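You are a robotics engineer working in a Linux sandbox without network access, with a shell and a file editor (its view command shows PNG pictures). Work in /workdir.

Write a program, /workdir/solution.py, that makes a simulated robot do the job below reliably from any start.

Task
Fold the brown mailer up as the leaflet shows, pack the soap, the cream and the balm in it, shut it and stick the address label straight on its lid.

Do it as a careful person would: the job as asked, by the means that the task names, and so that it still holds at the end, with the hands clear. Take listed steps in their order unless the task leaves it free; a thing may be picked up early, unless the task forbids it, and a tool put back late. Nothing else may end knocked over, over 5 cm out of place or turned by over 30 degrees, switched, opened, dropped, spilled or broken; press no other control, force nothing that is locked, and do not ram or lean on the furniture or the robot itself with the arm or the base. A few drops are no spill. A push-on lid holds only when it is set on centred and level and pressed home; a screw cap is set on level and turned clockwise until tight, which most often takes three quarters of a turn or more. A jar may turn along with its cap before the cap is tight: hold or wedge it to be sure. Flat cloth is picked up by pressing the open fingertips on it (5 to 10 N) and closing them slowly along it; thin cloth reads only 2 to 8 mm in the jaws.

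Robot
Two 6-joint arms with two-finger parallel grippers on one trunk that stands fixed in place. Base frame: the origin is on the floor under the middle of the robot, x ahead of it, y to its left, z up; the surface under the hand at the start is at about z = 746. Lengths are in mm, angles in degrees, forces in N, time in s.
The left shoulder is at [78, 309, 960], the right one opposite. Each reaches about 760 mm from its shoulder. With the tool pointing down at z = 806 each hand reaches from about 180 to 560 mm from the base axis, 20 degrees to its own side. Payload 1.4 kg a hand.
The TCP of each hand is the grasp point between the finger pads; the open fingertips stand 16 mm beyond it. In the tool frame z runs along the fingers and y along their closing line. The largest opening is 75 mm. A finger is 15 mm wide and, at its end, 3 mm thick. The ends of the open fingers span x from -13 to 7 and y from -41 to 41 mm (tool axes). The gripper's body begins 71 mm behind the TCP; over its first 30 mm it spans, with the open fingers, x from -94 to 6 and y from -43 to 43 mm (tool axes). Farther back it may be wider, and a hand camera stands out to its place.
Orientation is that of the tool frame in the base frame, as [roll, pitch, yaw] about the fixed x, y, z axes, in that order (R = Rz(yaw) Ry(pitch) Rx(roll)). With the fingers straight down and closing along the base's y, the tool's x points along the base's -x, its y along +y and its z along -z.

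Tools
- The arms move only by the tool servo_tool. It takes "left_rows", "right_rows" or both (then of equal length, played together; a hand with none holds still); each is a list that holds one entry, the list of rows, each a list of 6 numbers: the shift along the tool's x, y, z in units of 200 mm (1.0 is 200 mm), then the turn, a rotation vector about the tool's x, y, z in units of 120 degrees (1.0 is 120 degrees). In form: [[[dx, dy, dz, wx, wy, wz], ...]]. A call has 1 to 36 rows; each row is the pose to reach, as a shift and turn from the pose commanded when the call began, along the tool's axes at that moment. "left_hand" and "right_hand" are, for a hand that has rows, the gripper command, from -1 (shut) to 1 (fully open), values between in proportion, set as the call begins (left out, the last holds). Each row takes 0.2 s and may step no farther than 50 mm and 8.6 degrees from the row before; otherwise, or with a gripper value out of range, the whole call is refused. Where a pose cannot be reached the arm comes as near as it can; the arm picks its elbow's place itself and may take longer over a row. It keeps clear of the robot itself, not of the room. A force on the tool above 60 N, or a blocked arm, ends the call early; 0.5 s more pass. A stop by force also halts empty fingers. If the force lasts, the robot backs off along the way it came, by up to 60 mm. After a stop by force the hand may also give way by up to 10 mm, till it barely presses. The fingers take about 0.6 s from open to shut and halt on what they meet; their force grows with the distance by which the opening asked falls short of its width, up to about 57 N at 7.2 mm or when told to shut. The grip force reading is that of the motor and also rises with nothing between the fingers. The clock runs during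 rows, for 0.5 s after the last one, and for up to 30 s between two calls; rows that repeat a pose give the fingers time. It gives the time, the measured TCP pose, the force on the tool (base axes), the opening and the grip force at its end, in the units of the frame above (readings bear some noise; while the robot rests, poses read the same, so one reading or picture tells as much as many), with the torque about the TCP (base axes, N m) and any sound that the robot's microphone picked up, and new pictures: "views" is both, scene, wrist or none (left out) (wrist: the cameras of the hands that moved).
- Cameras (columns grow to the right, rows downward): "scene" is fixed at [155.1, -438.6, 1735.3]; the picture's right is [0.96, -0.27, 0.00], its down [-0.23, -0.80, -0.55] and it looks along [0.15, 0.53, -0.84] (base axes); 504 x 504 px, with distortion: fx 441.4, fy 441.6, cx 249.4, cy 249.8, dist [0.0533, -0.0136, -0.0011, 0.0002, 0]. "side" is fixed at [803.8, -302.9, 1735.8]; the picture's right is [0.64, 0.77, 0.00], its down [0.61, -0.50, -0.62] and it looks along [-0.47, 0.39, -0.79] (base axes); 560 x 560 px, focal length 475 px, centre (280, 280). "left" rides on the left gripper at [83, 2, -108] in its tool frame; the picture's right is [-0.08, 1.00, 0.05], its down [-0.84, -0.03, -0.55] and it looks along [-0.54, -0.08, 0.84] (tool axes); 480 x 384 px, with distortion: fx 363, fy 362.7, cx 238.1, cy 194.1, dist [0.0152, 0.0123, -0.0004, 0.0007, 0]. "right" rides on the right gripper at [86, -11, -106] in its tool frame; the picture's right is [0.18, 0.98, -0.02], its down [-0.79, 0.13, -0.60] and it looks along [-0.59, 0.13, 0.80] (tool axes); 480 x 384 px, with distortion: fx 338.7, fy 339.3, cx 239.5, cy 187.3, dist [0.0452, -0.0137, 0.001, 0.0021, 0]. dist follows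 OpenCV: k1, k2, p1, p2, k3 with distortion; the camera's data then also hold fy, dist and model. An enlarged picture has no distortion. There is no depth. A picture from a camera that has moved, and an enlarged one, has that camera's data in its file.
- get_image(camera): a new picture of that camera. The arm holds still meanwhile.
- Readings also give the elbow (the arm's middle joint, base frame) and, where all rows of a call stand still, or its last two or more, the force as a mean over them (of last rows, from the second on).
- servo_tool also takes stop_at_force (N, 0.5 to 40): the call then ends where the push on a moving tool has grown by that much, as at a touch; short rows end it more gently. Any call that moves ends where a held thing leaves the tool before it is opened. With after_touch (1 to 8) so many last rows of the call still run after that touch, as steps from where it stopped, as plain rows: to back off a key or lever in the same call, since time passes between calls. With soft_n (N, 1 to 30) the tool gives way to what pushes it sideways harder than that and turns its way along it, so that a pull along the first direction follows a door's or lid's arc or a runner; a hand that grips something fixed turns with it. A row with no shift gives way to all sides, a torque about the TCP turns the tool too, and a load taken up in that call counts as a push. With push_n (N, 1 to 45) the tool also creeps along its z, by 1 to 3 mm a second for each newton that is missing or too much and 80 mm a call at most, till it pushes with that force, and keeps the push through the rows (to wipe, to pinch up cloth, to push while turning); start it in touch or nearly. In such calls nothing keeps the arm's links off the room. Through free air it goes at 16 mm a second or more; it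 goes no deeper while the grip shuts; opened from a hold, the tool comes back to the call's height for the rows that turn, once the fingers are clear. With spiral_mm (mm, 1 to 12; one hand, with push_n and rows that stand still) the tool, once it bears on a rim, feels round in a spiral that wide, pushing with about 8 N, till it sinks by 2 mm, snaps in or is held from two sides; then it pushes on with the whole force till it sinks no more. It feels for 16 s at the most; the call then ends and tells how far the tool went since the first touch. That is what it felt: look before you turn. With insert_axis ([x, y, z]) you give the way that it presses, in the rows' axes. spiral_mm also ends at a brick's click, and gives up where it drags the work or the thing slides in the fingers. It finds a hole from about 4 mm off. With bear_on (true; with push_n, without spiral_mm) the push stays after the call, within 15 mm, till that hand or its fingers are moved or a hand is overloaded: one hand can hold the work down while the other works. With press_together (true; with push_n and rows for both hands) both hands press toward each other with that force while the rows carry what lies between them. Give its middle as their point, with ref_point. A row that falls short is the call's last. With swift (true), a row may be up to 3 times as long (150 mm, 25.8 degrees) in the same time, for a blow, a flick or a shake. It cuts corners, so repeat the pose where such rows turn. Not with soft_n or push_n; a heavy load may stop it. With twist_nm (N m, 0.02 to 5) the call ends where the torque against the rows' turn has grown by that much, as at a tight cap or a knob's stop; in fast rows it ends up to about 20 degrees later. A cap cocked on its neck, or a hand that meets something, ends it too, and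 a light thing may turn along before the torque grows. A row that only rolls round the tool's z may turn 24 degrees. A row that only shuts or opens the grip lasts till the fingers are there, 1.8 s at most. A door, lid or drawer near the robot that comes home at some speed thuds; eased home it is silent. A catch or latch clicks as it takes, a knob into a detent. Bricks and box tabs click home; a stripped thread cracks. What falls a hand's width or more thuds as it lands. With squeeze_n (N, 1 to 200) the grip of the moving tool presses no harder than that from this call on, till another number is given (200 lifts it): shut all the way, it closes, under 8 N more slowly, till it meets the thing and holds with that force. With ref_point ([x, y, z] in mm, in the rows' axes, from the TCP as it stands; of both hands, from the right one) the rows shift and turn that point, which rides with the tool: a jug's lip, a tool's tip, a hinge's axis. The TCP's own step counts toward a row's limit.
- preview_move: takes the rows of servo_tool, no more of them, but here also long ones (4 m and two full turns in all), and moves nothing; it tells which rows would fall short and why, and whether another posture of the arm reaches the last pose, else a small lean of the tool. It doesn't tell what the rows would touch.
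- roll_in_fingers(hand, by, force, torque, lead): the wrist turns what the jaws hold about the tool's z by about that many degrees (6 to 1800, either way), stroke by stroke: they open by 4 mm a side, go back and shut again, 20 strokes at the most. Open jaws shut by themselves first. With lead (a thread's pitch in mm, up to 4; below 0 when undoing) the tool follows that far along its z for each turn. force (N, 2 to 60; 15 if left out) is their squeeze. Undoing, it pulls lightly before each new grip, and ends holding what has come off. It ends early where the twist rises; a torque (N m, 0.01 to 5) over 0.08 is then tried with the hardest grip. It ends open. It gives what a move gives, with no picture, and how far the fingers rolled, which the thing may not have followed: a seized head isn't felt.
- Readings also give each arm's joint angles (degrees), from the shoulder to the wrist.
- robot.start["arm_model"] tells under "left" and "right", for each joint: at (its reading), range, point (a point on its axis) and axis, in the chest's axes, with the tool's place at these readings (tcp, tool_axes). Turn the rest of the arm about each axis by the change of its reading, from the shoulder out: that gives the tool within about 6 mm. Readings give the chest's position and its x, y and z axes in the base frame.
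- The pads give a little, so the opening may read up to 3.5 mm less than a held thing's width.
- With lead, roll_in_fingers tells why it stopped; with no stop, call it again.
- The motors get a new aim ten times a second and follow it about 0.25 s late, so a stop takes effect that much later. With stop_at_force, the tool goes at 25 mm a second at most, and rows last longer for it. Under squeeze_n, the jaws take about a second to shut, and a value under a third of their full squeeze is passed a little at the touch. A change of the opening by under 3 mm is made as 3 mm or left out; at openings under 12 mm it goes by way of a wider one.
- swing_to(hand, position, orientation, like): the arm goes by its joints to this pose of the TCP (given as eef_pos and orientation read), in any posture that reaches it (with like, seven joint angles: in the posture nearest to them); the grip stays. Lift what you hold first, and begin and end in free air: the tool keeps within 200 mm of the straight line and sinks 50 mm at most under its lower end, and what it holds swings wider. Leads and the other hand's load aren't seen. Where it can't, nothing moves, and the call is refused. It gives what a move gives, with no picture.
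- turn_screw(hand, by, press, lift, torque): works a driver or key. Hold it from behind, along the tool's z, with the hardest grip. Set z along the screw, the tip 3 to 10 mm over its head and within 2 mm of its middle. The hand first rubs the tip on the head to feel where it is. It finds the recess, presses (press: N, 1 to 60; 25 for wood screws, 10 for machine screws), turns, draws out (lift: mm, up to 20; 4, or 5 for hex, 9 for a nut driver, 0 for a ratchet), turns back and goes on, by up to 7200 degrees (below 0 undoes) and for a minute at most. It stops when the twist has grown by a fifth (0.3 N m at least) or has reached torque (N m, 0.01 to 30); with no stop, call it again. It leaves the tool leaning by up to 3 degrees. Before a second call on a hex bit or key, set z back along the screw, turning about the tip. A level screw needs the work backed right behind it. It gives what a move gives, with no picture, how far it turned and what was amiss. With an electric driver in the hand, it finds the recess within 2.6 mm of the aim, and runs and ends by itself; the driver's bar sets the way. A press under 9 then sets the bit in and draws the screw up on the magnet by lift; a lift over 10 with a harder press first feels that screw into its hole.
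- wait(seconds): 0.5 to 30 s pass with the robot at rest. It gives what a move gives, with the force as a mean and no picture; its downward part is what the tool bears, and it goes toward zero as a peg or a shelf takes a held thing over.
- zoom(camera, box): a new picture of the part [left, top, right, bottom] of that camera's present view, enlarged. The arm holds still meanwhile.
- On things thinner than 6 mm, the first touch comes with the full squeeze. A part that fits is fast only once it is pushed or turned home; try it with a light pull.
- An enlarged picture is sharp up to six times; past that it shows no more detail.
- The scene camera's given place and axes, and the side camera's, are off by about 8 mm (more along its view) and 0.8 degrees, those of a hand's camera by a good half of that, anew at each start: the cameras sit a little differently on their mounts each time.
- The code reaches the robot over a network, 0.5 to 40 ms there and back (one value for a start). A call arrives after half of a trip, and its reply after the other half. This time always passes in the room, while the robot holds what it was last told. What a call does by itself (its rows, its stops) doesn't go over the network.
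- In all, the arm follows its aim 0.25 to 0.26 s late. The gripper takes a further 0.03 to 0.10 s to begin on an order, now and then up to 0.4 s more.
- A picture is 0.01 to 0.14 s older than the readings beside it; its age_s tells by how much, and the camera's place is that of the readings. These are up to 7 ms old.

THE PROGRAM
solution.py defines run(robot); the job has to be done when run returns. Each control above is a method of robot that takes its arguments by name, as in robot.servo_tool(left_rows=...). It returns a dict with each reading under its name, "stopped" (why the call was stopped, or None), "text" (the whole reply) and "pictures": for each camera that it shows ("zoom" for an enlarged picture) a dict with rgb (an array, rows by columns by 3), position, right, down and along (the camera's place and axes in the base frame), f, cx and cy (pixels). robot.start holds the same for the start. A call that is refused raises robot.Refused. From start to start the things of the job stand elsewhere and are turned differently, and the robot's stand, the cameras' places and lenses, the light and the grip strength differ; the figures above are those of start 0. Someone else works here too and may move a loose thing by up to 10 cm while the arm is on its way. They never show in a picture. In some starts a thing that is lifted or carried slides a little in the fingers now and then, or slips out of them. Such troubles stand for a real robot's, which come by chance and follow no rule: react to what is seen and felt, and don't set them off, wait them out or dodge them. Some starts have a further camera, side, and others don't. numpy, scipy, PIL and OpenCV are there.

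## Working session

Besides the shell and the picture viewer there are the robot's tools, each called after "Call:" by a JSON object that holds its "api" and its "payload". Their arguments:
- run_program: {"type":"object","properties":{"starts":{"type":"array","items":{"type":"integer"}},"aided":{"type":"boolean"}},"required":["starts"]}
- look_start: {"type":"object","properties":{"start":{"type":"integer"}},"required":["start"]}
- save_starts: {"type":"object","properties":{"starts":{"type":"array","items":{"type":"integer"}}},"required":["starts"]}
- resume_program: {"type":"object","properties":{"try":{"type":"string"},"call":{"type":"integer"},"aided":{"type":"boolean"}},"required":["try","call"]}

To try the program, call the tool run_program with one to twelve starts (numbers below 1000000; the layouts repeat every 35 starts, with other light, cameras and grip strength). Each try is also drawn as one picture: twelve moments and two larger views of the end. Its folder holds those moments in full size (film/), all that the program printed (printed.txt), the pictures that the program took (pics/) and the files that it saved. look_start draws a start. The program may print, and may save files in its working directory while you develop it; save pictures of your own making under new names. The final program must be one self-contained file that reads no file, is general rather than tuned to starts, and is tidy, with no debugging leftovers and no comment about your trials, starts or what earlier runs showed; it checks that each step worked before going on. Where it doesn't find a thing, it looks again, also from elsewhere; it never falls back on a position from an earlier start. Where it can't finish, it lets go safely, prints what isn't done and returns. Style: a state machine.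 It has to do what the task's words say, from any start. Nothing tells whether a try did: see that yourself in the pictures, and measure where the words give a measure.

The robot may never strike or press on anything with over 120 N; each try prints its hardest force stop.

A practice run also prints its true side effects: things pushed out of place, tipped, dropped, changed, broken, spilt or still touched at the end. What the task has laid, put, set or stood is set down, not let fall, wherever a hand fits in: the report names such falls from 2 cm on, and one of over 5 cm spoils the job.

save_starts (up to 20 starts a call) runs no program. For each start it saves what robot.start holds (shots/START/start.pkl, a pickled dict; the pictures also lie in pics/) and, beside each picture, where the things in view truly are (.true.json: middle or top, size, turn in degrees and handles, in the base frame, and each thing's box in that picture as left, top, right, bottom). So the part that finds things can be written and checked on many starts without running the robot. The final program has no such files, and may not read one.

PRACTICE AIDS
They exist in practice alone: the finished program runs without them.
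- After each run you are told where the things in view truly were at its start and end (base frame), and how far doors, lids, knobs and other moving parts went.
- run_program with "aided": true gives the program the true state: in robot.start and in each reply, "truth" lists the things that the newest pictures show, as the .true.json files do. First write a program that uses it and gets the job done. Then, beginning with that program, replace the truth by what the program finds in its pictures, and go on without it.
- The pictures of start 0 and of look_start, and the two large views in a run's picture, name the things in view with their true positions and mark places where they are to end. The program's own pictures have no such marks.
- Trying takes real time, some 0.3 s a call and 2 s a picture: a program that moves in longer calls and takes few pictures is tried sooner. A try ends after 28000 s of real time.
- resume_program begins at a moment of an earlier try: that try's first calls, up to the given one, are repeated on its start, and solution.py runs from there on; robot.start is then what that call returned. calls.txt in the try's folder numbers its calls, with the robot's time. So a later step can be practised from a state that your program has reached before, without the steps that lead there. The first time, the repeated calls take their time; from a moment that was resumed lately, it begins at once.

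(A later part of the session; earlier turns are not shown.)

```bash
cd /workdir && cat src/f_moves.py
```

```text
from e_survey import *  # DEV


# ---------------------------------------------------------------- planned moves

class Stop:
    """A place for the fingertips, on a face with this normal, while the mailer has these angles."""

    def __init__(self, point, normal, angles, skip=(), lean=180):
        self.point, self.normal, self.angles, self.skip, self.lean = point, normal, angles, skip, lean

    def poses(self, turns, spot=TIP):
        reach = np.abs(self.normal @ turns) @ vec(6.1, 1.9, 0)
        return poses_at(self.point + reach[:, None] * self.normal, turns, spot)


def fork(rim, way, opening, tilt, lean=0.0, out=0.0, up=0.0, depth=0.0):
    """Tool pose astride an edge, which lies so deep on the outer finger's pad. At tilt 90 the fingers
    run along the panel; way tells on which side the camera is."""
    r = rot(EX, -tilt) @ rot(EY, lean) @ leaning(0, 0, 180 if way > 0 else 0)
    return rim @ frame(r, vec(0, out, up) - r @ vec(0, way * opening / 2, TIP[2] - depth))


class Mover(Bench):
    """Moves whose hand orientation is chosen by the room there is."""

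    def strain(self, hand, poses, angles, opening=0.0, skip=(), mate=True, push=np.zeros(3)):
        """Per pose: 0 with ample room, 1 where the arm just touches something or a joint is at its end."""
        arm, poses = self.arms[hand], np.asarray(poses)
        q = arm.posture(poses)[0]
        cost = np.maximum((18 - arm.chain.margin(q)) / 14, (34 - q[:, 2]) / 22)
        cost = np.maximum(cost, (16 - plate_gap(arm, q, opening, push)) / 13)
        near = np.flatnonzero(cost < 1)
        cost[cost >= 1] += 3
        if not len(near):
            return cost
        centres, radii, _ = body_spheres(arm, poses[near], opening)
        want = np.full(len(radii), 20.0)
        spheres = hand_spheres(opening)
        want[:len(spheres)] = np.clip(0.2 * np.hypot(spheres[:, 0], spheres[:, 2] - TIP[2]), 0, 20)
        free = centres[..., 2].copy()
        low = free - radii < 250
        lying = [n for n, t in folded(angles).items() if t[2, 2] > 0.999 and t[2, 3] < 1]
        free[low] = np.minimum(free[low], card_distance(centres[low], self.place, angles, lying + list(skip)))
        for place, half in self.boxes():
            free = np.minimum(free, box_distance(centres, place, half) - 4)
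        lack = ((want - free + radii) / (want + 2.5)).max(-1)
        if mate:
            theirs = self.arms[other(hand)]
            there, their_radii, _ = body_spheres(theirs, theirs.goal, theirs.opening)
            big, bigger = radii > 3, their_radii > 3
            apart = sphere_gap(centres[:, big], radii[big], there[bigger], their_radii[bigger])
            lack = np.maximum(lack, (40 - apart) / 26)
        cost[near] = np.maximum(cost[near], lack)
        return np.maximum(cost, 0)

    def plan(self, hand, stops, liking=None, opening=0.0, spot=TIP, turns=None, mate=True):
        """One tool pose per stop, with much room and little turning from one to the next."""
        turns = self.place[:3, :3] @ (LEANINGS if turns is None else turns)
        extra = np.zeros(len(turns)) if liking is None else liking(turns)
        trail, total = [], None
        strains = []  # TRACE
        for stop in stops:
            poses = stop.poses(turns, spot)
            strain = self.strain(hand, poses, stop.angles, opening, stop.skip, mate)
            good = np.flatnonzero((strain < 1.4) & (-turns[:, 2, 2] >= math.cos(math.radians(stop.lean))))
            if not len(good):
                note("no room at", len(trail), strain.min(), self.strain(hand, poses, stop.angles, opening, stop.skip, False).min())  # TRACE
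                raise Failure(f"the {hand} hand has no room for its move")
            q = self.arms[hand].posture(poses[good])[0]
            cost, before = 2 * strain[good] ** 2 / (1.5 - strain[good]) + extra[good], None
            if trail:
                turn = turn_between(turns[good], trail[-1][0][:, :3, :3])
                step = turn / 150 + (turn / 50) ** 2 + 1e3 * (turn > 36)
                step += total + 1e3 * (np.abs(q[:, None, 5] - trail[-1][1][:, 5]) > 70)
                before = step.argmin(1)
                cost = cost + step.min(1)
            total = cost
            trail.append((poses[good], q, before))
            strains.append(strain[good])  # TRACE
        if total.min() > 1e3:
            raise Failure(f"the {hand} hand has no room for its move")
        i, path = total.argmin(), []
        worst = []  # TRACE
        for poses, _, before in trail[::-1]:
            path.append(poses[i])
            worst.append(strains.pop()[i])  # TRACE
            i = None if before is None else before[i]
        note("plan", hand, [lean_of(inv(self.place) @ p) for p in path[::-1]], np.array(worst[::-1]))  # TRACE
        return path[::-1]

    def choose(self, hand, options, stages, mate=True, skip=()):
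        """The option whose poses have most room. Each stage is (pose of an option, angles, opening)."""
        strains = np.array([self.strain(hand, [pose(*o) for _, o in options], angles, opening, skip, mate)
                            for pose, angles, opening in stages])
        worst = strains.max(0)
        best = np.argmin(worst ** 2 + 0.2 * strains.mean(0) + 5 * (worst >= 1) + [cost for cost, _ in options])
        note("choose", hand, options[best][1], strains[:, best])  # TRACE
        if worst[best] >= 0.8: k = stages[strains[:, best].argmax()]; "MOCK" in globals() and draw(self, {hand: k[0](*options[best][1])}, k[1], {hand: k[2]}); note(why(self, hand, k[0](*options[best][1]), k[1], k[2], skip))  # TRACE
        if worst[best] >= 1.3:
            raise Failure(f"the {hand} hand has no room for its move")
        return options[best][1]

    def lookout(self, hand, points, way, distance):
        """A pose from which the hand's camera sees the points clear of the fingers, from about this way and distance."""
        arm = self.arms[hand]
        eye = arm.eye()
        sight = eye[:3, :3] @ unit(vec(0, -0.2, 1))
        off = np.degrees(np.arccos(np.clip(-(LEANINGS @ sight) @ unit(way), -1, 1)))
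        turns, off = LEANINGS[off < 50], off[off < 50]
        scales, middle = (1, 0.8, 1.3), (points.min(0) + points.max(0)) / 2
        poses = np.vstack([poses_at(middle, turns, eye[:3, 3] + k * distance * sight) for k in scales])
        q = arm.posture(poses)[0]
        cost = np.concatenate([(off / 20) ** 2 + 3 * abs(k - 1) for k in scales])
        cost += np.linalg.norm((q - arm.q) * LEVER, axis=1) / 500 + 1e3 * ((arm.chain.margin(q) < 6) | (q[:, 2] < 20))
        eyes, tip = poses @ eye, apply(inv(eye), TIP)
        x, y, z = np.moveaxis((points - eyes[:, None, :3, 3]) @ eyes[:, :3, :3], -1, 0)
        behind_fingers = np.abs(x / z - tip[0] / tip[2]) < 0.05 + 0.75 * (y / z - tip[1] / tip[2])
        cost += 6 * ((np.abs(x) > 0.62 * z) | (np.abs(y) > 0.49 * z) | behind_fingers).mean(1)
        for part in np.array_split(np.argsort(cost)[:600], 10):
            good = part[(self.room(hand, poses[part], arm.opening).min(-1) > 25) & (cost[part] < 1e3)]
            if len(good):
                return poses[good[0]]
        raise Failure(f"the {hand} hand has no room to look")

    def panel(self, name, angles=None):
        return self.place @ folded(self.angles if angles is None else angles)[name]

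    def face(self, panel, point, angles=None):
        """Where a point of a panel lies, and the normal of the panel's inner face."""
        t = self.panel(panel, angles)
        return apply(t, point), t[:3, 2]

    def rim(self, panel, point, heading, angles=None):
        """A frame on a panel's edge: x along the edge, y outward, z off the inner face."""
        return self.panel(panel, angles) @ placed(*point, heading - 90)

    def shape(self, changes):
        return {**self.angles, **changes}

    def hold(self, hand, u, spots, force, shapes=(), opening=0.0, height=THICK):
        """Press the mailer on the table at one of these spots across it, clear of the shapes that it is to take.

        Open fingers keep it from turning.
        """
        arm, outboard = self.arms[hand], abs(spots[0]) > WIDTH
        if outboard:
            self.angles.update({f"{hand} {part}": 0.0 for part in ("outer", "top", "inner")})
        turns = self.place[:3, :3] @ (STANCES if opening else LEANINGS[LEANINGS[:, 2, 2] < -0.7])
        poses = np.vstack([Stop(apply(self.place, (u, v, height)), EZ, self.angles).poses(turns) for v in spots])
        strain = np.max([self.strain(hand, poses, self.shape(a), opening, (), False, -force * EZ)
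                         for a in shapes or [{}]], 0)
        centres, radii, _ = body_spheres(arm, poses, opening)
        across = (radii - SIGN[hand] * apply(inv(self.place), centres)[..., 1]).max(1)
        cost = 3 * strain ** 2 + across / 60 + 2 * (1 + poses[:, 2, 2])
        lead = np.abs(arm.lead(arm.posture(poses)[0], -force * EZ)).max(1)
        if not opening:
            # A single fingertip skids away under a wrist that gives too much.
            cost += (np.maximum(lead - 12, 0) / 4) ** 2
        pose = poses[cost.argmin()]
        note("hold", hand, u, spots[cost.argmin() // len(turns)], force, lean_of(inv(self.place) @ pose), strain[cost.argmin()], "lead", lead[cost.argmin()], "across", across[cost.argmin()])  # TRACE
        if strain[cost.argmin()] >= 0.9: note(why(self, hand, pose, self.shape((shapes or [{}])[-1]), opening)); "MOCK" in globals() and draw(self, {hand: pose}, self.shape((shapes or [{}])[-1]), {hand: opening})  # TRACE
        if strain[cost.argmin()] >= 1.3:
            raise Failure(f"the {hand} hand has no room to hold the mailer")
        raised = math.tan(math.radians(self.angles["bottom" if u > -DEPTH else "front"])) * abs(u + DEPTH)
        self.release(hand)
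        self.go(hand, shifted(pose, (20 + raised) * EZ), opening, [shifted(pose, 0.7 * raised * EZ)], 40)
        self.holds[hand] = "flap" if outboard else "face"
        self.shove(hand, [pose], [-force / 2 * EZ], 20)
        self.rig.press(hand, -force * EZ, 6)

    def slide(self, nook, outward, places, opposite=(-1, -1, 1)):
        """Close two fingertips in on the mailer, at this point and its opposite, and slide it through these places."""
        stages = [self.place]
        for place in places:
            a, n = stages[-1], steps_between(stages[-1], place, 7, 2.0)
            stages += [blend(a, place, (i + 1) / n) for i in range(n)]
        stages = [blend(*stages[:2], k) for k in (0, 0.15, 0.5)] + stages[1:] + stages[-1:] * 2
        paths, pushes, clear, down = {}, {}, {}, 1.7 * (nook[2] == 0)
        for hand, s in SIGN.items():
            turns = np.array([leaning(h, t, 180 - s * k) for t in (0, 8, 16, 24, 32)
                              for h in range(0, 360 if t else 1, 30) for k in (0, 30, 60, 90)])
            middle, flip = stages[len(stages) // 2][:3, :3], np.maximum(opposite, s)

            def at(place, out=0.0):
                point = apply(place, (nook + out * (outward + 30 * EZ)) * flip)
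                return Stop(point, EZ, self.angles).poses(place[:3, :3] @ middle.T @ turns)

            checks = [at(p) for p in stages[::4]] + [at(stages[0], 1), at(stages[-1], 1)]
            strain = np.max([self.strain(hand, poses, self.angles, 0, PANELS if i else (), False)
                             for i, poses in enumerate(checks)], 0)
            best = np.argmin(3 * strain ** 2 + 8 * turns[:, 2, 2] + turns[:, 0, 0] / 2)
            note("slide", hand, lean_of(turns[best]), strain[best])  # TRACE
            if strain[best] >= 1.3:
                raise Failure(f"the {hand} hand has no room to slide the mailer")
            path = paths[hand] = [at(p)[best] for p in stages]
            drags = [unit(b[:3, 3] - a[:3, 3] + 3 * EZ) * vec(1, 1, 0) for a, b in zip(path, path[1:])]
            pushes[hand] = np.array([down * (drag - EZ) - (0.5 if down else 2.5) * p[:3, :3] @ unit(flip * outward)
                                     for drag, p in zip(drags, stages)])
            clear[hand] = [shifted(path[i], stages[i][:3, :3] @ (flip * outward)) for i in (0, -1)]
            self.go(hand, shifted(clear[hand][0], 20 * EZ), 0, clear[hand][:1], 40)
        self.rig.play({h: clear[h][:1] + through(clear[h][0], paths[h][:1], 25) for h in HANDS}, None,
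                      {h: np.linspace(-down * EZ, pushes[h][0] + down / 4 * EZ, 5) for h in HANDS})
        count, extra = len(stages) - 1, {hand: np.zeros(3) for hand in HANDS}
        for rows in np.array_split(np.arange(count - 1), math.ceil(count / 4)) + [[count - 1]]:
            self.rig.play({h: [paths[h][i + 1] for i in rows] for h in HANDS}, None, {h: pushes[h][rows] + extra[h] for h in HANDS})
            extra = {h: np.clip(extra[h] + 0.5 * self.arms[h].lag() * vec(1, 1, 0), -3, 3) for h in HANDS}
            for h in paths: st(self, "slide %s" % extra[h], h)  # TRACE
        self.place = stages[-1]
        self.rig.play({h: [shifted(blend(paths[h][-1], clear[h][1], k), 30 * k * k * EZ) for k in (0, 0.3, 0.6, 1)] for h in HANDS})

    def lift_off(self, hand, height=25):
        self.rig.press(hand, np.zeros(3), 2)
        self.rig.line(hand, [shifted(self.arms[hand].goal, height * EZ)], 60)

    def release(self, hand):
        """End this hand's hold on the mailer, if it has one."""
        hold = self.holds.pop(hand, None)
        if hold in ("face", "flap"):
            self.lift_off(hand, 14)
        elif hold == "corner":
            self.rig.press(hand, np.zeros(3), 2)
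            self.rig.grip(hand, 75)
            self.rig.line(hand, [backed(self.arms[hand].goal, 65)], 60)
        elif hold:
            self.rig.press(hand, np.zeros(3), 1)
            self.rig.grip(hand, 30, 2)
            self.rig.line(hand, [shifted(self.arms[hand].goal, (HEIGHT + 16 - self.arms[hand].tip[2]) * EZ)])

    def shove(self, hand, poses, pushes, speed=60, grip=None):
        """Go through the poses while the fingertips exert the push that belongs to each."""
        arm = self.arms[hand]
        if DEV.get("step") and len(poses) > 2: return [(self.shove(hand, [p], [f], speed, grip), st(self, "step", hand, DEV["step"](arm))) for p, f in zip(poses, pushes)]  # TRACE
        path, forces = [arm.goal], [arm.push]
        for pose, push in zip(poses, pushes):
            leg = through(path[-1], [pose], speed)
            path += leg
            forces += list(np.linspace(forces[-1], push, len(leg) + 1)[1:])
        self.rig.play({hand: path[1:]}, None if grip is None else {hand: grip}, {hand: forces[1:]})

    def guide(self, hand, poses, pushes, speed=40, extra=np.zeros(3)):
        """Shove through the poses one by one, and add to the pushes what it takes to keep up."""
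        for pose, push in zip(poses, pushes):
            self.shove(hand, [pose], [push + extra], speed)
            extra = np.clip(extra + 0.6 * self.arms[hand].lag(), -2.5, 2.5)
            st(self, "guide %s" % extra, hand)  # TRACE
        return extra
```

```bash
cd /workdir && cat src/n_job.py
```

```text
from m_label import *  # DEV


# ---------------------------------------------------------------- the job

# Room (mm) that the flat blank should keep from each thing, and how much that matters.
ELBOW_ROOM = [("feeder", 12, 1.0), ("feeder", 70, 0.008), ("board", 14, 1.0), ("board", 45, 0.01), ("leaflet", 8, 1.0)]


class Job(Labeller):
    """The state machine. Each state does a step, checks it and names the state that follows."""

    TRIES = 6

    def __init__(self, robot):
        super().__init__(robot)
        self.state, self.visits = ("survey",), Counter()
        self.nearest, self.flaws = 0.0, []

    @property
    def troubles(self):
        """What ends a step as failed; that includes a fit that breaks down on a poor picture."""
        return Failure, self.rig.robot.Refused, ValueError, LookupError, cv2.error

    def run(self):
        while self.state != ("done",) and self.visits[self.state] < self.TRIES:
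            if enter(self): return  # TRACE
            self.visits[self.state] += 1
            try:
                if self.shaken and self.state != ("survey",):
                    free = [hand for hand in HANDS if hand not in self.burdens]
                    self.look(free[self.visits[self.state] % len(free)], "back", "lid")
                self.state = getattr(self, "state_" + self.state[0])(*self.state[1:])
            except self.troubles as trouble:
                print(f"{' '.join(self.state)}: {trouble}")
                if failed(self, trouble): return  # TRACE
                self.let_go()
        for hand in list(self.burdens):
            self.attempt(self.put_back, hand)
        self.let_go()
        if self.state != ("done",):
            self.flaws.append(f"the step '{' '.join(self.state)}' and all that follows it")
        print("Not done: " + "; ".join(self.flaws) if self.flaws else "The mailer is packed, shut and labelled.")

    def attempt(self, step, *args, **options):
        try:
            step(*args, **options)
        except self.troubles as trouble:
            print(f"letting go: {trouble}")

    def let_go(self):
        """Free the hands of the mailer and draw them back. What they carry stays in them."""
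        for hand in sorted(HANDS, key=lambda h: h in self.holds):
            self.attempt(self.release, hand)
            if hand not in self.burdens:
                self.attempt(self.rig.grip, hand, max(self.arms[hand].opening + 8, 26), squeeze_n=200)
            self.attempt(self.park, hand)
        self.angles.update(bottom=0.0, front=self.angles["front"] + self.angles["bottom"])
        self.shaken = True

    def crowding(self, spots, yaw, wishes=ELBOW_ROOM):
        """How badly the flat blank would lack room at each of these spots."""
        rim = cut_edges({})[0][::3] @ rot(EZ, yaw).T + spots[:, None]
        return 0.3 * np.maximum(self.nearest - spots[:, 0], 0) ** 2 + sum(
            weight * np.maximum(room - box_distance(rim, *self.obstacles[name]).min(1), 0) ** 2
            for name, room, weight in wishes)

    def folding_place(self):
        """Where the blank has room, both lying straight and turned for folding."""
        options = []
        for y in range(-150, 96, 5):
            spots = np.array([(x, y, 0) for x in range(370, 451, 5)])
            turned = np.array([turned_for_folding(x, y) for x in spots[:, 0]])
            cost = (self.crowding(spots, 0) + self.crowding(turned[:, :3, 3], heading_of(turned[0]), ELBOW_ROOM[:-1])) / 2
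            cost += ((spots[:, 0] - 400) / 25) ** 2 + ((y + 60) / 35) ** 2
            options.append((cost.min(), *spots[cost.argmin(), :2]))
        note("folding place", np.array(min(options)))  # TRACE
        return placed(*min(options)[1:], 0)

    def way_to(self, goal):
        """Places that lead the flat blank to the goal past its neighbours."""
        count = steps_between(self.place, goal, 100, 16)
        offsets = plan_grid((-60, -60), (61, 61), 6, 0).reshape(-1, 3)
        places = [blend(self.place, goal, i / count) for i in range(1, count)]
        costs = [self.crowding(p[:3, 3] + offsets, heading_of(p)) + (offsets ** 2).sum(1) / 100 for p in places]
        return [shifted(p, offsets[cost.argmin()]) for p, cost in zip(places, costs)] + [goal]

    def box_place(self, room, yaw, low, high, x=410):
        """A place for the box with this room to the feeder, between these bounds of y."""
        return placed(max(x, self.nearest - 45), np.clip(corners(self.obstacles["feeder"])[:, 1].max() + room, low, high), yaw)

    def closing_place(self):
        """Far enough out for the left hand to come at the lid's wing from the front."""
        place, arm = self.box_place(210, 0, 15, 55), self.arms["left"]
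        q = arm.posture(place @ inv(self.place) @ self.below_tuck("left", 78, 95, 34))[0]
        return shifted(place, np.clip(28 - plate_gap(arm, q, 26), 0, 16) * EX)

    def state_survey(self):
        for hand in HANDS:
            self.park(hand)
        if not self.find_blank():
            raise Failure("the blank is not in sight")
        x, y = self.place[:2, 3]
        self.obstacles = {"right": Block(placed(400, y - 530, 0), vec(400, 300, 80)),
                          "left": Block(placed(400, y + 530, 0), vec(400, 300, 30)),
                          "leaflet": Block(placed(x + 400, y, 0), vec(110, 400, 230))}
        self.calibrate("right")
        self.check_blank()
        self.recentre("right")
        anchor(self)  # TRACE
        self.nearest = self.place[0, 3] - 28
        self.find_label(self.beside("right"))
        self.park("right")
        self.calibrate("left")
        self.check_blank()
        self.find_leaflet("left")
        self.find_cartons(CARTONS, self.beside("left"))
        del self.obstacles["left"]
        self.find_board()
        self.shaken = False
        self.look("left", "left inner", "lid")
        return "align",

    def state_align(self):
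        goal, attempt = self.folding_place(), self.visits[self.state] - 1
        if steps_between(self.place, goal, 7 + 3 * attempt, 2.5 + attempt / 2) == 1:
            return "tip",
        # The fingers take the diagonal that turns the blank best, or the other one if that has not worked.
        ahead = (1 if heading_of(self.place) > 0 else -1) * (-1) ** (attempt in (2, 4))
        self.slide(vec(ahead * (DEPTH + 8), EAR_END + 3, 0), vec(ahead * 9, 16, 0), self.way_to(goal))
        self.park("right")
        self.look("left", "left inner", "lid")
        return self.state

    def state_tip(self):
        if self.angles["bottom"] > 8 or self.angles["front"] > 15:
            return "prop",
        if steps_between(self.place, self.folding_place(), 24, 5.5) > 1:
            self.let_go()
            del self.visits["align",]
            return "align",
        self.tip_up()
        self.look("left", "lid", "left wing")
        return ("prop",) if self.angles["bottom"] > 8 else self.state

    def state_prop(self):
        if self.angles["back"] > 30:
            return "back",
        if self.angles["bottom"] + self.angles["front"] < 8:
            return "tip",
        self.raise_back()
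        self.look("right", "lid", "right inner")
        return self.state

    def push_off(self):
        """If the blank has slipped toward the robot, push it off by the ears of its back wall."""
        goal = turned_for_folding(*self.folding_place()[:2, 3])
        way, yaw = min(goal[0, 3], 410) - self.place[0, 3], heading_of(self.place)
        if way < 25 or self.place[0, 3] > 377:
            return
        self.release("right")
        turn = np.clip(heading_of(goal) - yaw, -way / 4, way / 4)
        self.slide(vec(DEPTH - 4, 125, 12), -14 * EX, [placed(*self.place[:2, 3] + (way, 0), yaw + turn)], (1, -1, 1))
        self.park("right")
        self.look("left", "back", "left back ear", "left front ear")

    def state_back(self):
        self.push_off()
        if self.angles["back"] > 80:
            return "front",
        self.hold_flap()
        self.set_back()
        self.look("left", "back", "left back ear", "left front ear")
        return self.state

    def state_front(self):
        if self.angles["front"] > 75:
            return "ear", "left", "back"
        self.hold_flap()
        self.set_front()
        self.look("left", "back", "left back ear", "left front ear")
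        return self.state

    def state_ear(self, side, wall):
        if self.angles[f"{side} {wall} ear"] > 88 - self.visits[self.state]:
            return ("ear", side, "front") if wall == "back" else ("flap", side)
        self.hold_flap() if side == "left" else self.take_side("left")
        self.fold_ear(side, wall)
        self.look(side, "back", side + " back ear", side + " front ear", side + " outer")
        return self.state

    def steady(self, side):
        """The other hand grips the box while this side's flap is folded."""
        if self.holds.get(other(side)) not in ("front", "side"):
            self.take_front("right", [{"back": 88}]) if side == "left" else self.take_side("left")
            self.look(side, "back", side + " top", side + " inner")

    def state_flap(self, side):
        if self.angles[side + " outer"] > 20:
            return "roll", side
        self.steady(side)
        self.raise_flap(side)
        self.look(side, "back", side + " top", side + " inner")
        return self.state

    def state_roll(self, side):
        if side in self.walls:
            return ("swap",) if side == "left" else ("turn",)
        self.steady(side)
        leaning_back, askew = self.angles["back"] < 82, heading_of(self.place) > 8
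        if leaning_back:
            self.square_back(side)
        if askew:
            self.carry(other(side), placed(max(self.place[0, 3], 405), self.place[1, 3] + 15, 0))
        if leaning_back or askew:
            self.look(side, "back", side + " top", side + " inner")
        self.roll_flap(side)
        self.release(other(side))
        self.park(other(side))
        return self.state

    def state_swap(self):
        self.take_side("left")
        self.carry("left", self.box_place(340, 0, -60, min(self.place[1, 3] + 120, 150), 398))
        self.look("right", "back", "right back ear", "right front ear")
        return "ear", "right", "back"

    def state_turn(self):
        self.take_side("right")
        self.carry("right", self.box_place(210, 40, -30, 60, 385))
        self.release("right")
        self.park("right")
        self.look("left", "back")
        return "pick", "cream"

    def state_pick(self, name):
        if self.visits["stow", name] and self.lies_inside(name):
            return "packed", name
        last = self.goods[name]
        way = [Block(blend(last.place, self.place, k), vec(90, 90, 0)) for k in (0.4, 0.75, 1)]
        self.find_cartons([name], self.around(last, 260) + [self.around(b, 440)[0] for b in way] + self.beside("left"))
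        if steps_between(last.place, self.goods[name].place, 30, 360) > 1:
            self.find_cartons([name], self.around(self.goods[name], 260))
        self.rig.heard = ""
        self.pick(name)
        if "crack" in self.rig.heard:
            self.flaws.append(f"the carton of the {name} has been dented")
        return "stow", name

    def state_stow(self, name):
        if "left" in self.burdens:
            self.stow(name)
            self.look("left", "back")
        return "packed" if self.lies_inside(name) else "pick", name

    def state_packed(self, name):
        self.packed.append(name)
        self.obstacles.pop(name, None)
        rest = [n for n in CARTONS if n not in self.packed]
        return ("pick", rest[0]) if rest else ("face",)

    def state_face(self):
        self.take_side("right")
        self.carry("right", self.box_place(175, 0, -40, 60))
        self.look("left", "lid", "left wing")
        return "wing", "left"

    def state_wing(self, side):
        wing = side + " wing"
        if self.angles[wing] > 93 - 2 * self.visits[self.state]:
            return ("wing", "right") if side == "left" else ("tuck",)
        self.take_side(other(side))
        if side in self.holds:
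            self.release(side)
            self.park(side)
        if side == "right" and self.visits[self.state] == 1:
            self.carry("left", self.closing_place())
            self.look(side, "lid", wing)
        self.turn_wing(side) if self.angles[wing] < 35 else self.pinch_wing(side)
        self.look(side, "lid", wing, "tuck")
        return self.state

    def state_tuck(self):
        if self.angles["tuck"] > 28:
            return "lid",
        self.take_side("left")
        self.break_tuck("right")
        self.release("left")
        self.park("left")
        self.look("right", "lid", "tuck")
        return self.state

    def state_lid(self):
        if self.angles["lid"] + self.angles["back"] > 177:
            return "peel",
        if not self.tucked_in() and (self.angles["lid"] > 14 or steps_between(self.place, self.closing_place(), 22, 6) > 1):
            return "reopen",
        self.visits.pop(("reopen",), None)
        self.make_way("left")
        self.shut_lid("right")
        self.park("left")
        self.look("right", "lid")
        return self.state if self.tucked_in() else ("reopen",)

    def state_reopen(self):
        if self.angles["lid"] > 14:
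            shapes = [{"lid": a} for a in np.linspace(0, self.angles["lid"], 4)]
            self.hold("right", -15, [4 - WIDTH], 30, shapes, height=HEIGHT + THICK)
            self.raise_lid("left")
        elif self.place[0, 3] < 375 and self.visits[self.state] % 2:
            self.slide(vec(-DEPTH - 9, 72, 28), -16 * EX, [placed(400, self.place[1, 3], 0)], (1, -1, 1))
        elif steps_between(self.place, self.closing_place(), 22, 6) > 1:
            self.take_side("left")
            self.carry("left", self.closing_place())
        else:
            return "lid",
        self.let_go()
        return self.state

    def state_peel(self):
        self.find_label(self.around(self.label, 230) + self.beside("right"))
        grip, take_tilt, lay_tilt, turn = self.plan_label()
        if turn:
            self.slide(vec(DEPTH + 11, 70, 50), 14 * EX, [self.place @ placed(0, 0, turn)])
            self.park("left")
            self.look("right", "lid")
            return self.state
        self.take_label(grip, take_tilt, lay_tilt)
        return "stick",

    def state_stick(self):
        if "right" in self.burdens:
            self.look("left", "lid")
            self.stick_label()
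        return ("rub",) if self.label_on_lid() is not None else ("peel",)

    def state_rub(self):
        self.rub_label()
        self.look("right", "lid")
        off = self.label_on_lid()
        note("label off", off, lab(), lab("brown mailer"), tr("lid"))  # TRACE
        if off is None or np.hypot(*off[:2]) > 15 or abs(off[5]) > 6:
            self.flaws.append("the label is not straight in the middle of the lid")
        if self.angles["lid"] + self.angles["back"] < 174:
            self.flaws.append("the lid has come up again")
        return "done",


def run(robot):
    Job(robot).run()
```

```bash
cd /workdir && cat src/e_survey.py
```

```text
from d_plan import *  # DEV


# ---------------------------------------------------------------- the bench

def other(hand):
    return HANDS[1 - HANDS.index(hand)]


class Bench:
    """What is known of the table, and the moves that any step may use."""

    def __init__(self, robot):
        self.rig = Rig(robot)
        self.arms = self.rig.arms
        self.place = self.seen_place = None
        self.angles, self.seen_angles = dict.fromkeys(PANELS, 0.0), dict.fromkeys(PANELS, 0.0)
        self.walls, self.shaken, self.trusted = [], False, []
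        self.obstacles = {}
        self.holds, self.grasp = {}, None
        self.goods, self.packed, self.burdens, self.label = {}, [], {}, None

    def boxes(self):
        """Place and half sizes of all that the hands keep clear of, the robot's own plate included."""
        left, right = (apply(arm.foot(arm.errors), arm.chain.points[0]) for arm in self.arms.values())
        x, y, z = (left + right) / 2
        turn = math.degrees(math.atan2(right[0] - left[0], left[1] - right[1]))
        return [(placed(x, y, turn, z - 74), vec(112, 424, 30)), *self.obstacles.values()]

    def room(self, hand, poses, opening=0.0):
        """Per pose, the room (mm) to the table, each thing on it, the other arm and the joints' ends.

        The fingertips' room to the mailer is also given by itself, as they may stand astride a wall.
        """
        arm, mate = self.arms[hand], self.arms[other(hand)]
        centres, radii, margin = body_spheres(arm, poses, opening, True)
        theirs, their_radii, _ = body_spheres(mate, mate.pose, mate.opening)
        free = [centres[..., 2]] + [box_distance(centres, place, half) for place, half in self.boxes()]
        if self.place is not None:
            card = card_distance(centres, self.place, self.angles)
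            free += [card, card + 100 * (radii > 4)]
        return np.stack([(f - radii).min(-1) for f in free]
                        + [6 * margin, sphere_gap(centres, radii, theirs, their_radii) - 22,
                           plate_gap(arm, arm.posture(poses)[0], opening)], -1)

    def route(self, hand, target, opening):
        """Row poses through free air to the target; it goes over or round what is in the way."""
        arm = self.arms[hand]
        start = arm.goal
        ends = np.minimum(12.0, self.room(hand, [start, target], opening) - 1.5)

        def spare(poses):
            away = np.array([np.linalg.norm(poses[:, :3, 3] - p[:3, 3], axis=1) for p in (start, target)])
            need = np.minimum(12.0, np.min(ends[:, None] + 0.1 * np.maximum(away - 60, 0)[..., None], 0))
            return (self.room(hand, poses, opening) - need).min(-1)

        for height, back in ((0, 0), (50, 0), (100, 0), (0, 70), (160, 0), (130, 70), (220, 0), (200, 100), (280, 0)):
            exits = [backed(p, back) for p in (start, target)]
            over = [shifted(p, EZ * max(0, height - apply(p, TIP)[2])) for p in exits]
            stops = [start, *(self.within_reach(hand, p) for p in (exits[0], *over, exits[1])), target]
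            path = [p for a, b in zip(stops, stops[1:]) if np.abs(gap(a, b)).max() > 0.05
                    for p in self.rig.sweep(hand, a, b)] or [target]
            fine = np.array([blend(a, b, s) for a, b in zip([start] + path, path) for s in (0.25, 0.5, 0.75, 1)])
            if spare(fine).min() >= 0:
                return path
        corners = search_way(*arm.posture([start, target])[0], lambda q: spare(arm.poses(q)) >= 0)
        note("search", hand, corners is not None and len(corners), ends.min(1), ends.argmin(1))  # TRACE
        if corners is None:
            raise Failure(f"there is no free way for the {hand} hand")
        path = [start]
        for a, b in zip(corners, corners[1:]):
            leg = arm.poses(joint_line(a, b))
            for pose, after in zip(leg, leg[1:]):
                if steps_between(path[-1], after, 40, 7) > 1:
                    path.append(pose)
            path += [leg[-1]] * 2
        return path[1:-2] + [target]

    def within_reach(self, hand, pose):
        arm = self.arms[hand]
        for _ in range(6):
            q = arm.posture(pose)[0]
            if q[2] > 0:
                break
            pose = shifted(pose, 25 * unit((apply(arm.stand, arm.chain.points[0]) - pose[:3, 3]) * vec(1, 1, 0)))
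        if arm.chain.margin(q) > 3:
            return pose
        return arm.true_pose(np.clip(q, arm.chain.low + 3, arm.chain.high - 3), 0.0)

    def go(self, hand, target, grip=None, then=(), speed=60):
        """Travel to the target, then on along straight lines through the poses in then."""
        arm = self.arms[hand]
        target = arm.relaxed(target, 2)
        path = self.route(hand, target, max(arm.opening, grip or 0))
        if grip is not None and grip < arm.opening - 6 and self.room(hand, arm.goal, 0).min() < 12:
            # The fingers may still be astride something: they shut once they are away from it.
            self.rig.play({hand: path})
            path = [target] * 2
        if then:
            path += [target] + through(target, then, speed)
        self.rig.play({hand: path}, None if grip is None else {hand: grip})

    def peer(self, hand, pose):
        """The hand camera's picture from this pose, once the arm has come to rest."""
        self.go(hand, pose, 0, [pose])
        return self.rig.picture(hand)

    def rest_pose(self, hand):
        return self.arms[hand].true_pose(vec(-35, -8, 112, 68, 90, 0), 0.0)

    def park(self, hand):
        self.go(hand, self.rest_pose(hand), 0)

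    def make_way(self, hand):
        """The other hand draws back, unless it holds the mailer."""
        mate = other(hand)
        if mate not in self.holds and steps_between(self.arms[mate].goal, self.rest_pose(mate), 20, 10) > 1:
            self.park(mate)

    def find_blank(self):
        """Place the flat blank by the fixed cameras, and those cameras by the blank."""
        found = {}
        for camera in self.rig.fixed:
            view = self.rig.picture(camera)
            ahead = placed(400, 0, 0)
            place, _ = search_blank(view, inv(ahead) @ view.pose, (200, 300), np.arange(-180, 180, 3), 5)
            place = ahead @ place
            view = self.rig.close_up(camera, apply(place, cut_edges({})[0] * 1.08))
            place = place @ search_blank(view, inv(place) @ view.pose, (24, 24), np.arange(-4, 4.1), 2)[0]
            seen, _, good, share = fit_camera(view, inv(place) @ view.pose, {}, [25, 25, 15, 1, 1, 2],
                                              [6, 4, 3, 2, 1.5, 1.2])
            note("blank", camera, good, share, place[:2, 3])  # TRACE
            if good > 130 and share > 0.35:
                found[camera] = (good, place, seen)
        if not found:
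            return False
        self.place = self.seen_place = max(found.values(), key=lambda f: f[0])[1]
        for camera, (_, _, seen) in found.items():
            self.rig.fixed[camera].pose = self.place @ seen
        self.trusted = list(found)
        return True

    def recentre(self, hand):
        """Shift the work frame, which a distant camera has placed only roughly, onto the base as this arm finds it."""
        arm = self.arms[hand]
        shift = -arm.errors[16:19] * vec(1, 1, 0)
        arm.errors[16:19] += shift
        self.place = self.seen_place = shifted(self.place, shift)
        self.obstacles = {name: Block(shifted(b.place, shift), b.half) for name, b in self.obstacles.items()}
        for camera in self.trusted:
            self.rig.fixed[camera].pose = shifted(self.rig.fixed[camera].pose, shift)

    def sight_blank(self, hand, view, wide):
        """Measure the hand camera's pose against the flat blank and keep it for the arm's calibration."""
        arm = self.arms[hand]
        pose = inv(self.place) @ view.pose
        if wide:
            pose = inv(search_blank(view, pose, (70, 70), np.arange(-10.5, 10.6, 1.5), 3)[0]) @ pose
        seen, info, good, share = fit_camera(view, pose, {}, [30, 30, 30, 5, 5, 5], [8, 6, 4, 3, 2, 1.5, 1.2])
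        note("sight", hand, good, share, gap(inv(self.place) @ arm.pose, seen @ inv(arm.eye())))  # TRACE
        if good < 60 or share < 0.62:
            return not wide and self.sight_blank(hand, view, True)
        spread = 3 * np.linalg.inv(info + 1e-6 * np.eye(6)) + np.diag([0.3] * 3 + [0.05] * 3) ** 2
        arm.sights.append((arm.q, arm.slack, self.place, seen, np.linalg.cholesky(np.linalg.inv(spread)).T))
        return True

    def calibrate(self, hand):
        """Look at the blank from many sides, to learn where this hand truly is."""
        arm, s = self.arms[hand], SIGN[hand]
        views, arm.sights = [], []
        for x, y, z, heading, tilt, spin in (
                (-20, 90, 190, 0, 0, 180), (0, 110, 140, 90, 20, 120), (30, 130, 100, 90, 10, 75),
                (60, 120, 80, 80, 40, 170), (-30, 150, 80, 90, 50, 215), (-20, 60, 90, 100, 40, 270),
                (-50, 0, 110, 180, 35, 260), (20, -40, 120, 0, 0, 225), (-60, -70, 100, 270, 15, 170),
                (-60, 40, 90, 190, 40, 90), (110, 60, 110, 180, 25, 100), (60, 40, 100, 20, 20, 165),
                (-80, 80, 75, 0, 15, 190)):
            tip = self.place[:3, 3] + vec(x, s * y, z)
            options = [tip_pose(tip, leaning(s * heading, tilt * k, s * (180 + (spin - 180) * k)))
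                       for k in (1, 0.85, 0.7, 0.5, 0.3)] + [tip_pose(tip, leaning(s * 150, 25, s * 170))]
            usable = np.flatnonzero(self.room(hand, options).min(-1) > 20)
            if not len(usable):
                continue
            views.append(self.peer(hand, options[usable[0]]))
            if len(views) in (3, 8):
                arm.trace_fingers(views)
            if self.sight_blank(hand, views[-1], len(arm.sights) < 5):
                misfit = arm.calibrate()
        if len(arm.sights) < 6 or np.median(misfit) > 4:
            raise Failure(f"the {hand} hand's camera does not make out the blank")
        card = apply(self.place, plan_grid((-100, -80), (220, 80), 10, THICK))
        pixels = [(view, view.project(card, view.pose)) for view in views]
        arm.tint = np.median(np.vstack([sample(v.layers, px)[sample(v.free, px) > 0.99] for v, px in pixels]), 0)
        note("calibrated", hand, misfit, arm.errors)  # TRACE
```

```bash
cd /workdir && cat src/c_rig.py
```

```text
from b_fit import *  # DEV


# ---------------------------------------------------------------- the arms
# The work frame has the base's axes, with z = 0 on the table top.

TIP = vec(0, 0, 16)
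FRICTION = vec(0.15, 0.39, 0.18, 0.14, 0.24, 0.23)
BACKLASH = 0.13
STIFFNESS = vec(78, 78, 74, 14, 14, 11)
# Errors of an arm: joint zeros, joint scales, sag of the wrist, stand, camera mount.
ERROR_MEAN = np.r_[0, 0.6, 0.4, 0, 0, 0, -0.2, 0, -0.4, 0, -0.2, 0, 0.4, 0.1, 0.2, 0.13,
                   0, 0, 0, 0, -0.9, 0, np.zeros(6)]
ERROR_SIGMA = np.r_[1.2, 1.2, 1.2, 2.5, 2.5, 2.5, 0.3, 0.8, 0.6, 0.7, 0.5, 0.2, 0.3, 0.3, 0.1, 0.1,
                    20, 20, 12, 0.4, 0.5, 1.0, 5, 4, 5, 0.4, 0.4, 0.4]
# Half the thickness of the shut fingers along the tool's z.
FINGER_Z, FINGER_HALF = vec(-63, -53, -12, 16), vec(23.3, 23.3, 6.3, 1.9)


class Failure(Exception):
    """A step that cannot be finished."""


def tip_pose(tip, r):
    return frame(r, np.asarray(tip, float) - r @ TIP)


def shifted(t, d):
    return frame(t[:3, :3], t[:3, 3] + d)


def backed(t, distance):
    return t @ frame(p=(0, 0, -distance))


def reading(reply, hand):
    turn = Rotation.from_euler("xyz", reply[hand + "_orientation"], degrees=True)
    return frame(turn.as_matrix(), reply[hand + "_eef_pos"])


class Arm:
    """One arm: what it reads, what it was last told, and where its tool truly is."""

    def __init__(self, start, hand, table):
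        self.hand, self.chain = hand, Chain(start, hand)
        self.stand = frame(p=(0, 0, -table))
        self.errors = ERROR_MEAN.copy()
        self.aim = reading(start, hand)
        self.mount = inv(self.aim) @ View(start["pictures"][hand]).pose
        self.way, self.push = np.zeros(6), np.zeros(3)
        self.sights, self.outline, self.tint, self.load = [], None, None, []
        self.q, self.slack = self.chain.at, 0.0
        self.read(start)
        self.wanted = self.q

    def read(self, reply):
        seed = np.array(reply[self.hand + "_joint angles"], float)[JOINTS]
        q = self.chain.solve(reading(reply, self.hand), seed)[0]
        self.slack = np.clip(self.slack + (q[0] - self.q[0]) / BACKLASH, -1, 1)
        self.q = q
        self.opening = reply[self.hand + "_grip_width"]
        self.force = np.array(reply.get(self.hand + "_mean force", reply[self.hand + "_contact_force"]), float)  # TRACE

    def true_pose(self, q, slack, errors=None):
        e = self.errors if errors is None else errors
        tool, points, axes = self.chain.links(q)
        load = (np.cross(apply(tool, vec(-44, 0, -115)) - points[3:5], -0.011 * EZ) * axes[3:5]).sum(1)
        dq = e[:6] + e[6:12] * (q - vec(20, 50, 70, 45, 90, 0)) / 100
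        dq[0] -= BACKLASH * slack
        dq[3:5] += e[12:14] * load + e[14:16] * np.tanh(load / 0.1)
        return self.foot(e) @ self.chain.links(q + dq)[0]

    def foot(self, errors):
        """The robot's base frame in the work frame, as this arm finds it."""
        root = self.chain.points[0]
        return self.stand @ frame(rotvec(errors[19:22]), errors[16:19] + root) @ frame(p=-root)

    @property
    def pose(self):
        return self.true_pose(self.q, self.slack)

    @property
    def tip(self):
        return apply(self.pose, TIP)

    @property
    def goal(self):
        return self.true_pose(self.wanted, self.way[0])

    def eye(self, errors=None):
        e = self.errors if errors is None else errors
        return self.mount @ frame(rotvec(e[25:28]), e[22:25])

    def posture(self, poses):
        """Nearly exact joint readings for many true tool poses, and the places of the arm's joints."""
        foot = self.foot(self.errors)
        q, joints = self.chain.posture(inv(foot) @ np.asarray(poses))
        return q - self.errors[:6], apply(foot, joints)

    def poses(self, postures):
        return self.foot(self.errors) @ self.chain.links(postures + self.errors[:6])[0]

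    def lead(self, q, push):
        """How far the joints' commands have to lie ahead for the fingertips to exert this push."""
        tool, points, axes = self.chain.links(q)
        tip = tool[..., None, :3, :3] @ TIP + tool[..., None, :3, 3]
        return np.degrees(np.cross(axes, tip - points) @ push / 1000 / STIFFNESS)

    def lag(self, pose=None):
        """The further push that would bring the fingertips to where they are wanted."""
        leads = np.stack([self.lead(self.q, axis) for axis in np.eye(3)], 1)
        wanted = self.wanted if pose is None else self.joints(pose, self.slack)
        return np.linalg.lstsq(leads / FRICTION[:, None], (wanted - self.q) / FRICTION, rcond=None)[0]

    def joints(self, pose, slack=0.0):
        exact = self.posture(pose)[0]
        if exact[2] < -50:
            return exact
        q = np.clip(exact, self.chain.low, self.chain.high)
        for _ in range(2):
            q = q + wrap(exact - self.posture(self.true_pose(q, slack))[0])
        return q

    def relaxed(self, pose, margin):
        """The pose, turned about the fingertips as far as it takes to keep the joints off their ends."""
        for _ in range(8):
            q = self.joints(pose)
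            if self.chain.margin(q) >= margin:
                break
            inside = np.clip(q, self.chain.low + margin + 1, self.chain.high - margin - 1)
            tip, turn = apply(pose, TIP), self.true_pose(q + 0.6 * (inside - q), 0.0)[:3, :3]
            too_far = q[2] < -50
            pose = tip_pose(tip, rot(unit(np.cross(EZ, self.chain.points[0] - tip)), 4) @ pose[:3, :3] if too_far else turn)
        return pose

    def rows(self, path, pushes):
        """Rows for true tool poses, led so that the soft joints overcome their friction and exert the pushes."""
        aims = [self.aim]
        for pose, push in zip(path, pushes):
            q = self.joints(pose, self.way[0])
            if -25 < self.chain.margin(q) < 1 or q[2] < -50:
                q = self.joints(self.relaxed(pose, 1), self.way[0])
            if self.chain.margin(q) < -3:
                raise Failure(f"the {self.hand} hand cannot reach its next pose")
            way = np.clip(self.way + (q - self.wanted) / 0.12, -1, 1)
            q[0] += BACKLASH * (way[0] - self.way[0])
            self.wanted, self.way = q, way
            self.push = np.array(push, float)
            lead = FRICTION * way + self.lead(q, self.push)
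            aim = self.chain.links(np.clip(q + lead, self.chain.low + 1, self.chain.high - 1))[0]
            step = gap(aims[-1], aim)
            excess = max(np.linalg.norm(step[:3]) / 49.5, np.linalg.norm(step[3:]) / 8.5)
            aims.append(aim if excess <= 1 else blend(aims[-1], aim, 1 / excess))
        back, self.aim = inv(aims.pop(0)), aims[-1]
        return [[float(v) for v in np.r_[d[:3, 3] / 200, logrot(d[:3, :3]) / 120]] for d in (back @ a for a in aims)]

    def restart(self):
        self.aim, self.wanted, self.way = self.chain.links(self.q)[0], self.q, np.zeros(6)
        self.push = np.zeros(3)

    def view(self, picture):
        """The hand camera's picture, with its true pose and with the fingers masked."""
        view = View(picture)
        view.pose = self.pose @ self.eye()
        for s in (1, -1):
            for rim in ([(7, 16), (-7, 16), (7, -12), (-34, -12)], [(7, -12), (-34, -12), (7, -66), (-96, -50)]):
                corners = [(x, s * (self.opening / 2 + k * np.interp(z - 13 * (z < -20), FINGER_Z, FINGER_HALF)), z)
                           for x, z in rim for k in (0, 1)] + [(7, s * (self.opening / 2 + 23.3), -53)] * (rim[0][1] < 0)
                hull = cv2.convexHull(np.round(view.project(np.array(corners), self.eye())).astype(np.int32))
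                cv2.fillConvexPoly(view.free, hull, 0)
        body = [(x, y, z) for x in (7, -96) for y in (-62, 62) for z in (-60, -80)]
        cv2.fillConvexPoly(view.free, cv2.convexHull(view.project(np.array(body), self.eye()).astype(np.int32)), 0)
        view.free = cv2.erode(view.free, np.ones((7, 7) if self.outline else (31, 31)))
        return view

    def trace_fingers(self, views):
        """Find the outline of the shut fingers in pictures with different backgrounds."""
        view = views[0]
        light = cv2.GaussianBlur(np.median([v.layers[..., 0] for v in views], axis=0), (0, 0), 0.8)
        z = np.r_[np.arange(12, -10, -2.0), np.arange(-16, -48, -3.0)]
        half = np.interp(z, FINGER_Z, FINGER_HALF)
        places = np.vstack([np.c_[0 * z + 6.3, s * half, z] for s in (1, -1)] + [[6.1, 0, 15.6]] * 6)
        outward = np.vstack([np.tile(s * EY, (len(z), 1)) for s in (1, -1)] + [unit(EX + EZ)] * 6)
        px = view.project(places, self.mount)
        across = unit(view.project(places + outward, self.mount) - px)
        shifts = np.stack(np.meshgrid(np.arange(-30, 31), np.arange(-30, 31)), -1).reshape(-1, 1, 2)
        contrast = sample(light, px + shifts + 2 * across) - sample(light, px + shifts - 2 * across)
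        px = px + shifts[np.argmax(contrast.sum(1))]
        offsets = np.arange(-9, 9.1, 0.5)
        rise = np.gradient(np.exp(sample(light, px[:, None] + offsets[:, None] * across[:, None])), axis=1)
        offset, _ = peaks(offsets, rise / rise.max(), 8)
        self.outline = (view, places, across, px + offset[:, None] * across)

    def calibrate(self):
        """Fit the arm's errors to the camera poses that were measured against the blank."""
        def residual(e):
            parts = [root @ gap(seen, inv(place) @ self.true_pose(q, slack, e) @ self.eye(e))
                     for q, slack, place, seen, root in self.sights]
            if self.outline:
                view, places, across, found = self.outline
                parts.append(((view.project(places, self.eye(e)) - found) * across).sum(1) / 3)
            return np.concatenate(parts + [(e - ERROR_MEAN) / ERROR_SIGMA])

        count = 6 * len(self.sights)
        for _ in range(2):
            r = residual(self.errors)
            jac = np.stack([(residual(self.errors + d) - r) / 0.01 for d in 0.01 * np.eye(len(ERROR_MEAN))], 1)
            w = np.ones(len(r))
            for _ in range(8):
                step = -np.linalg.solve(jac.T @ (jac * w[:, None]), jac.T @ (w * r))
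                misfit = ((r + jac @ step)[:count].reshape(-1, 6) ** 2).mean(1)
                w[:count] = np.repeat(1 / (1 + misfit / 3), 6)
            self.errors = self.errors + step
        return misfit


def steps_between(a, b, shift, turn):
    d = gap(a, b)
    return max(1, math.ceil(np.linalg.norm(d[:3]) / shift), math.ceil(np.linalg.norm(d[3:]) / turn))


def through(start, poses, speed):
    """Row poses along straight lines through the given poses, at about speed mm/s."""
    path = []
    for a, b in zip([start] + list(poses), poses):
        n = steps_between(a, b, min(0.2 * speed, 42), 7.0)
        at_tip = frame(p=TIP)
        path += [blend(a @ at_tip, b @ at_tip, (i + 1) / n) @ inv(at_tip) for i in range(n)]
    return path


class Rig:
    """Both arms and the cameras, moved and read in the work frame."""

    def __init__(self, robot):
        self.robot = robot
        start = robot.start
        self.table = start["chest position"][2] - 210
        self.arms = {h: Arm(start, h, self.table) for h in HANDS}
        self.fixed = {c: View(p) for c, p in start["pictures"].items() if c not in HANDS}
        for view in self.fixed.values():
            view.pose = shifted(view.pose, -self.table * EZ)
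        self.heard = ""

    def call(self, tool, **args):
        reply = getattr(self.robot, tool)(**args)
        if "left_eef_pos" in reply:
            for arm in self.arms.values():
                arm.read(reply)
        self.heard += " ".join(str(v) for k, v in reply.items() if "sound" in k or "heard" in k)
        trace(self, tool, args, reply)  # TRACE
        return reply

    def play(self, paths, grips=None, pushes=None, **options):
        """Run row poses for one or both hands, with a push of the fingertips for each row."""
        count = max(len(p) for p in paths.values())
        paths = {h: p + p[-1:] * (count - len(p)) for h, p in paths.items()}
        pushes = {h: list((pushes or {}).get(h, [np.zeros(3)])) for h in paths}
        pushes = {h: p + p[-1:] * (count - len(p)) for h, p in pushes.items()}
        first, shortfalls = 0, 0
        for _ in range(count // 36 + 6):
            part = slice(first, min(first + 36, count))
            args = {h + "_rows": [self.arms[h].rows(p[part], pushes[h][part])] for h, p in paths.items()}
            for h, width in (grips or {}).items():
                args[h + "_hand"] = float(np.clip(width / 37.5 - 1, -1, 1))
            reply = self.call("servo_tool", **args, **options)
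            stopped = reply["stopped"] or ""
            short = "".join(str(text) for key, text in reply.items() if "out of reach" in key)
            for h in paths if stopped else ():
                self.arms[h].restart()
            for h in (h for h in HANDS if stopped and h not in paths):
                # A stop commands both hands to where they are, so the idle one has to take up its push again.
                goal, push = self.arms[h].goal, self.arms[h].push
                self.arms[h].restart()
                if push.any():
                    self.call("servo_tool", **{h + "_rows": [self.arms[h].rows([goal] * 3, [push] * 3)]})
            # Card that springs away from the fingers counts as lost; whoever carries checks the grip.
            blocked = stopped and "left the tool" not in stopped
            for h in paths if blocked or short else ():
                self.settle(h, reply)
            shortfalls += bool(short)
            if blocked or shortfalls > 1:
                break
            if stopped or short:
                row = re.search(r"row (\d+)", stopped or short)
                first = min(first + int(row[1]), part.stop) - 1 if row else part.stop - 1
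                continue
            for h in paths:
                if abs(self.arms[h].way[0]) == 1:
                    self.arms[h].slack = self.arms[h].way[0]
            first = part.stop
            if first == count:
                return
        raise Failure(f"a move of the {' and '.join(paths)} hand ended early")

    def settle(self, hand, reply):
        """After a call that ended early, command the hand to where it is."""
        self.arms[hand].restart()
        try:
            self.call("swing_to", hand=hand, position=list(reply[hand + "_eef_pos"]),
                      orientation=list(reply[hand + "_orientation"]))
        except self.robot.Refused:
            pass

    def line(self, hand, poses, speed=100, grip=None, push=(0, 0, 0), **options):
        path = through(self.arms[hand].goal, poses, speed)
        self.play({hand: path}, None if grip is None else {hand: grip}, {hand: [vec(*push)]}, **options)

    def press(self, hand, push, rows=3):
        arm = self.arms[hand]
        self.play({hand: [arm.goal] * rows}, None, {hand: np.linspace(arm.push, push, rows + 1)[1:]})

    def grip(self, hand, width, rows=3, **options):
        self.play({hand: [self.arms[hand].goal] * rows}, {hand: width}, **options)

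    def sweep(self, hand, a, b):
        """Row poses from a to b: the fingertips go straight while the wrist turns the way its joints allow."""
        arm = self.arms[hand]
        qa, qb = arm.joints(a), arm.joints(b)
        pa, pb = apply(a, TIP), apply(b, TIP)
        n = steps_between(a, b, 40, 7.0)
        for _ in range(30):
            path = [tip_pose(pa + s * (pb - pa), arm.true_pose(qa + s * (qb - qa), 0.0)[:3, :3])
                    for s in np.arange(1, n + 1) / n]
            if arm.chain.margin(arm.posture(path)[0]).min() < 1:
                path = [arm.true_pose(qa + s * (qb - qa), 0.0) for s in np.arange(1, n + 1) / n]
            if all(steps_between(p, q, 44, 7.6) == 1 for p, q in zip([a] + path, path)):
                break
            n += 1 + n // 10
        return path

    def picture(self, camera):
        picture = self.call("get_image", camera=camera)["pictures"][camera]
        if camera in HANDS:
            return self.arms[camera].view(picture)
        view = View(picture)
        view.pose = self.fixed[camera].pose
        return view

    def close_up(self, camera, points):
        """An enlarged picture from a fixed camera that takes in these points."""
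        whole = self.fixed[camera]
        px = whole.project(points, whole.pose)
        size = np.array(whole.rgb.shape[1::-1])
        half = np.clip(0.5 * np.ptp(px, axis=0).max() + 6, size.min() / 12, size.min() / 2)
        middle = np.clip(0.5 * (px.min(0) + px.max(0)), half, size - half)
        box = [int(round(v)) for v in np.r_[middle - half, middle + half]]
        view = View(self.call("zoom", camera=camera, box=box)["pictures"]["zoom"])
        view.pose = whole.pose
        return view
```

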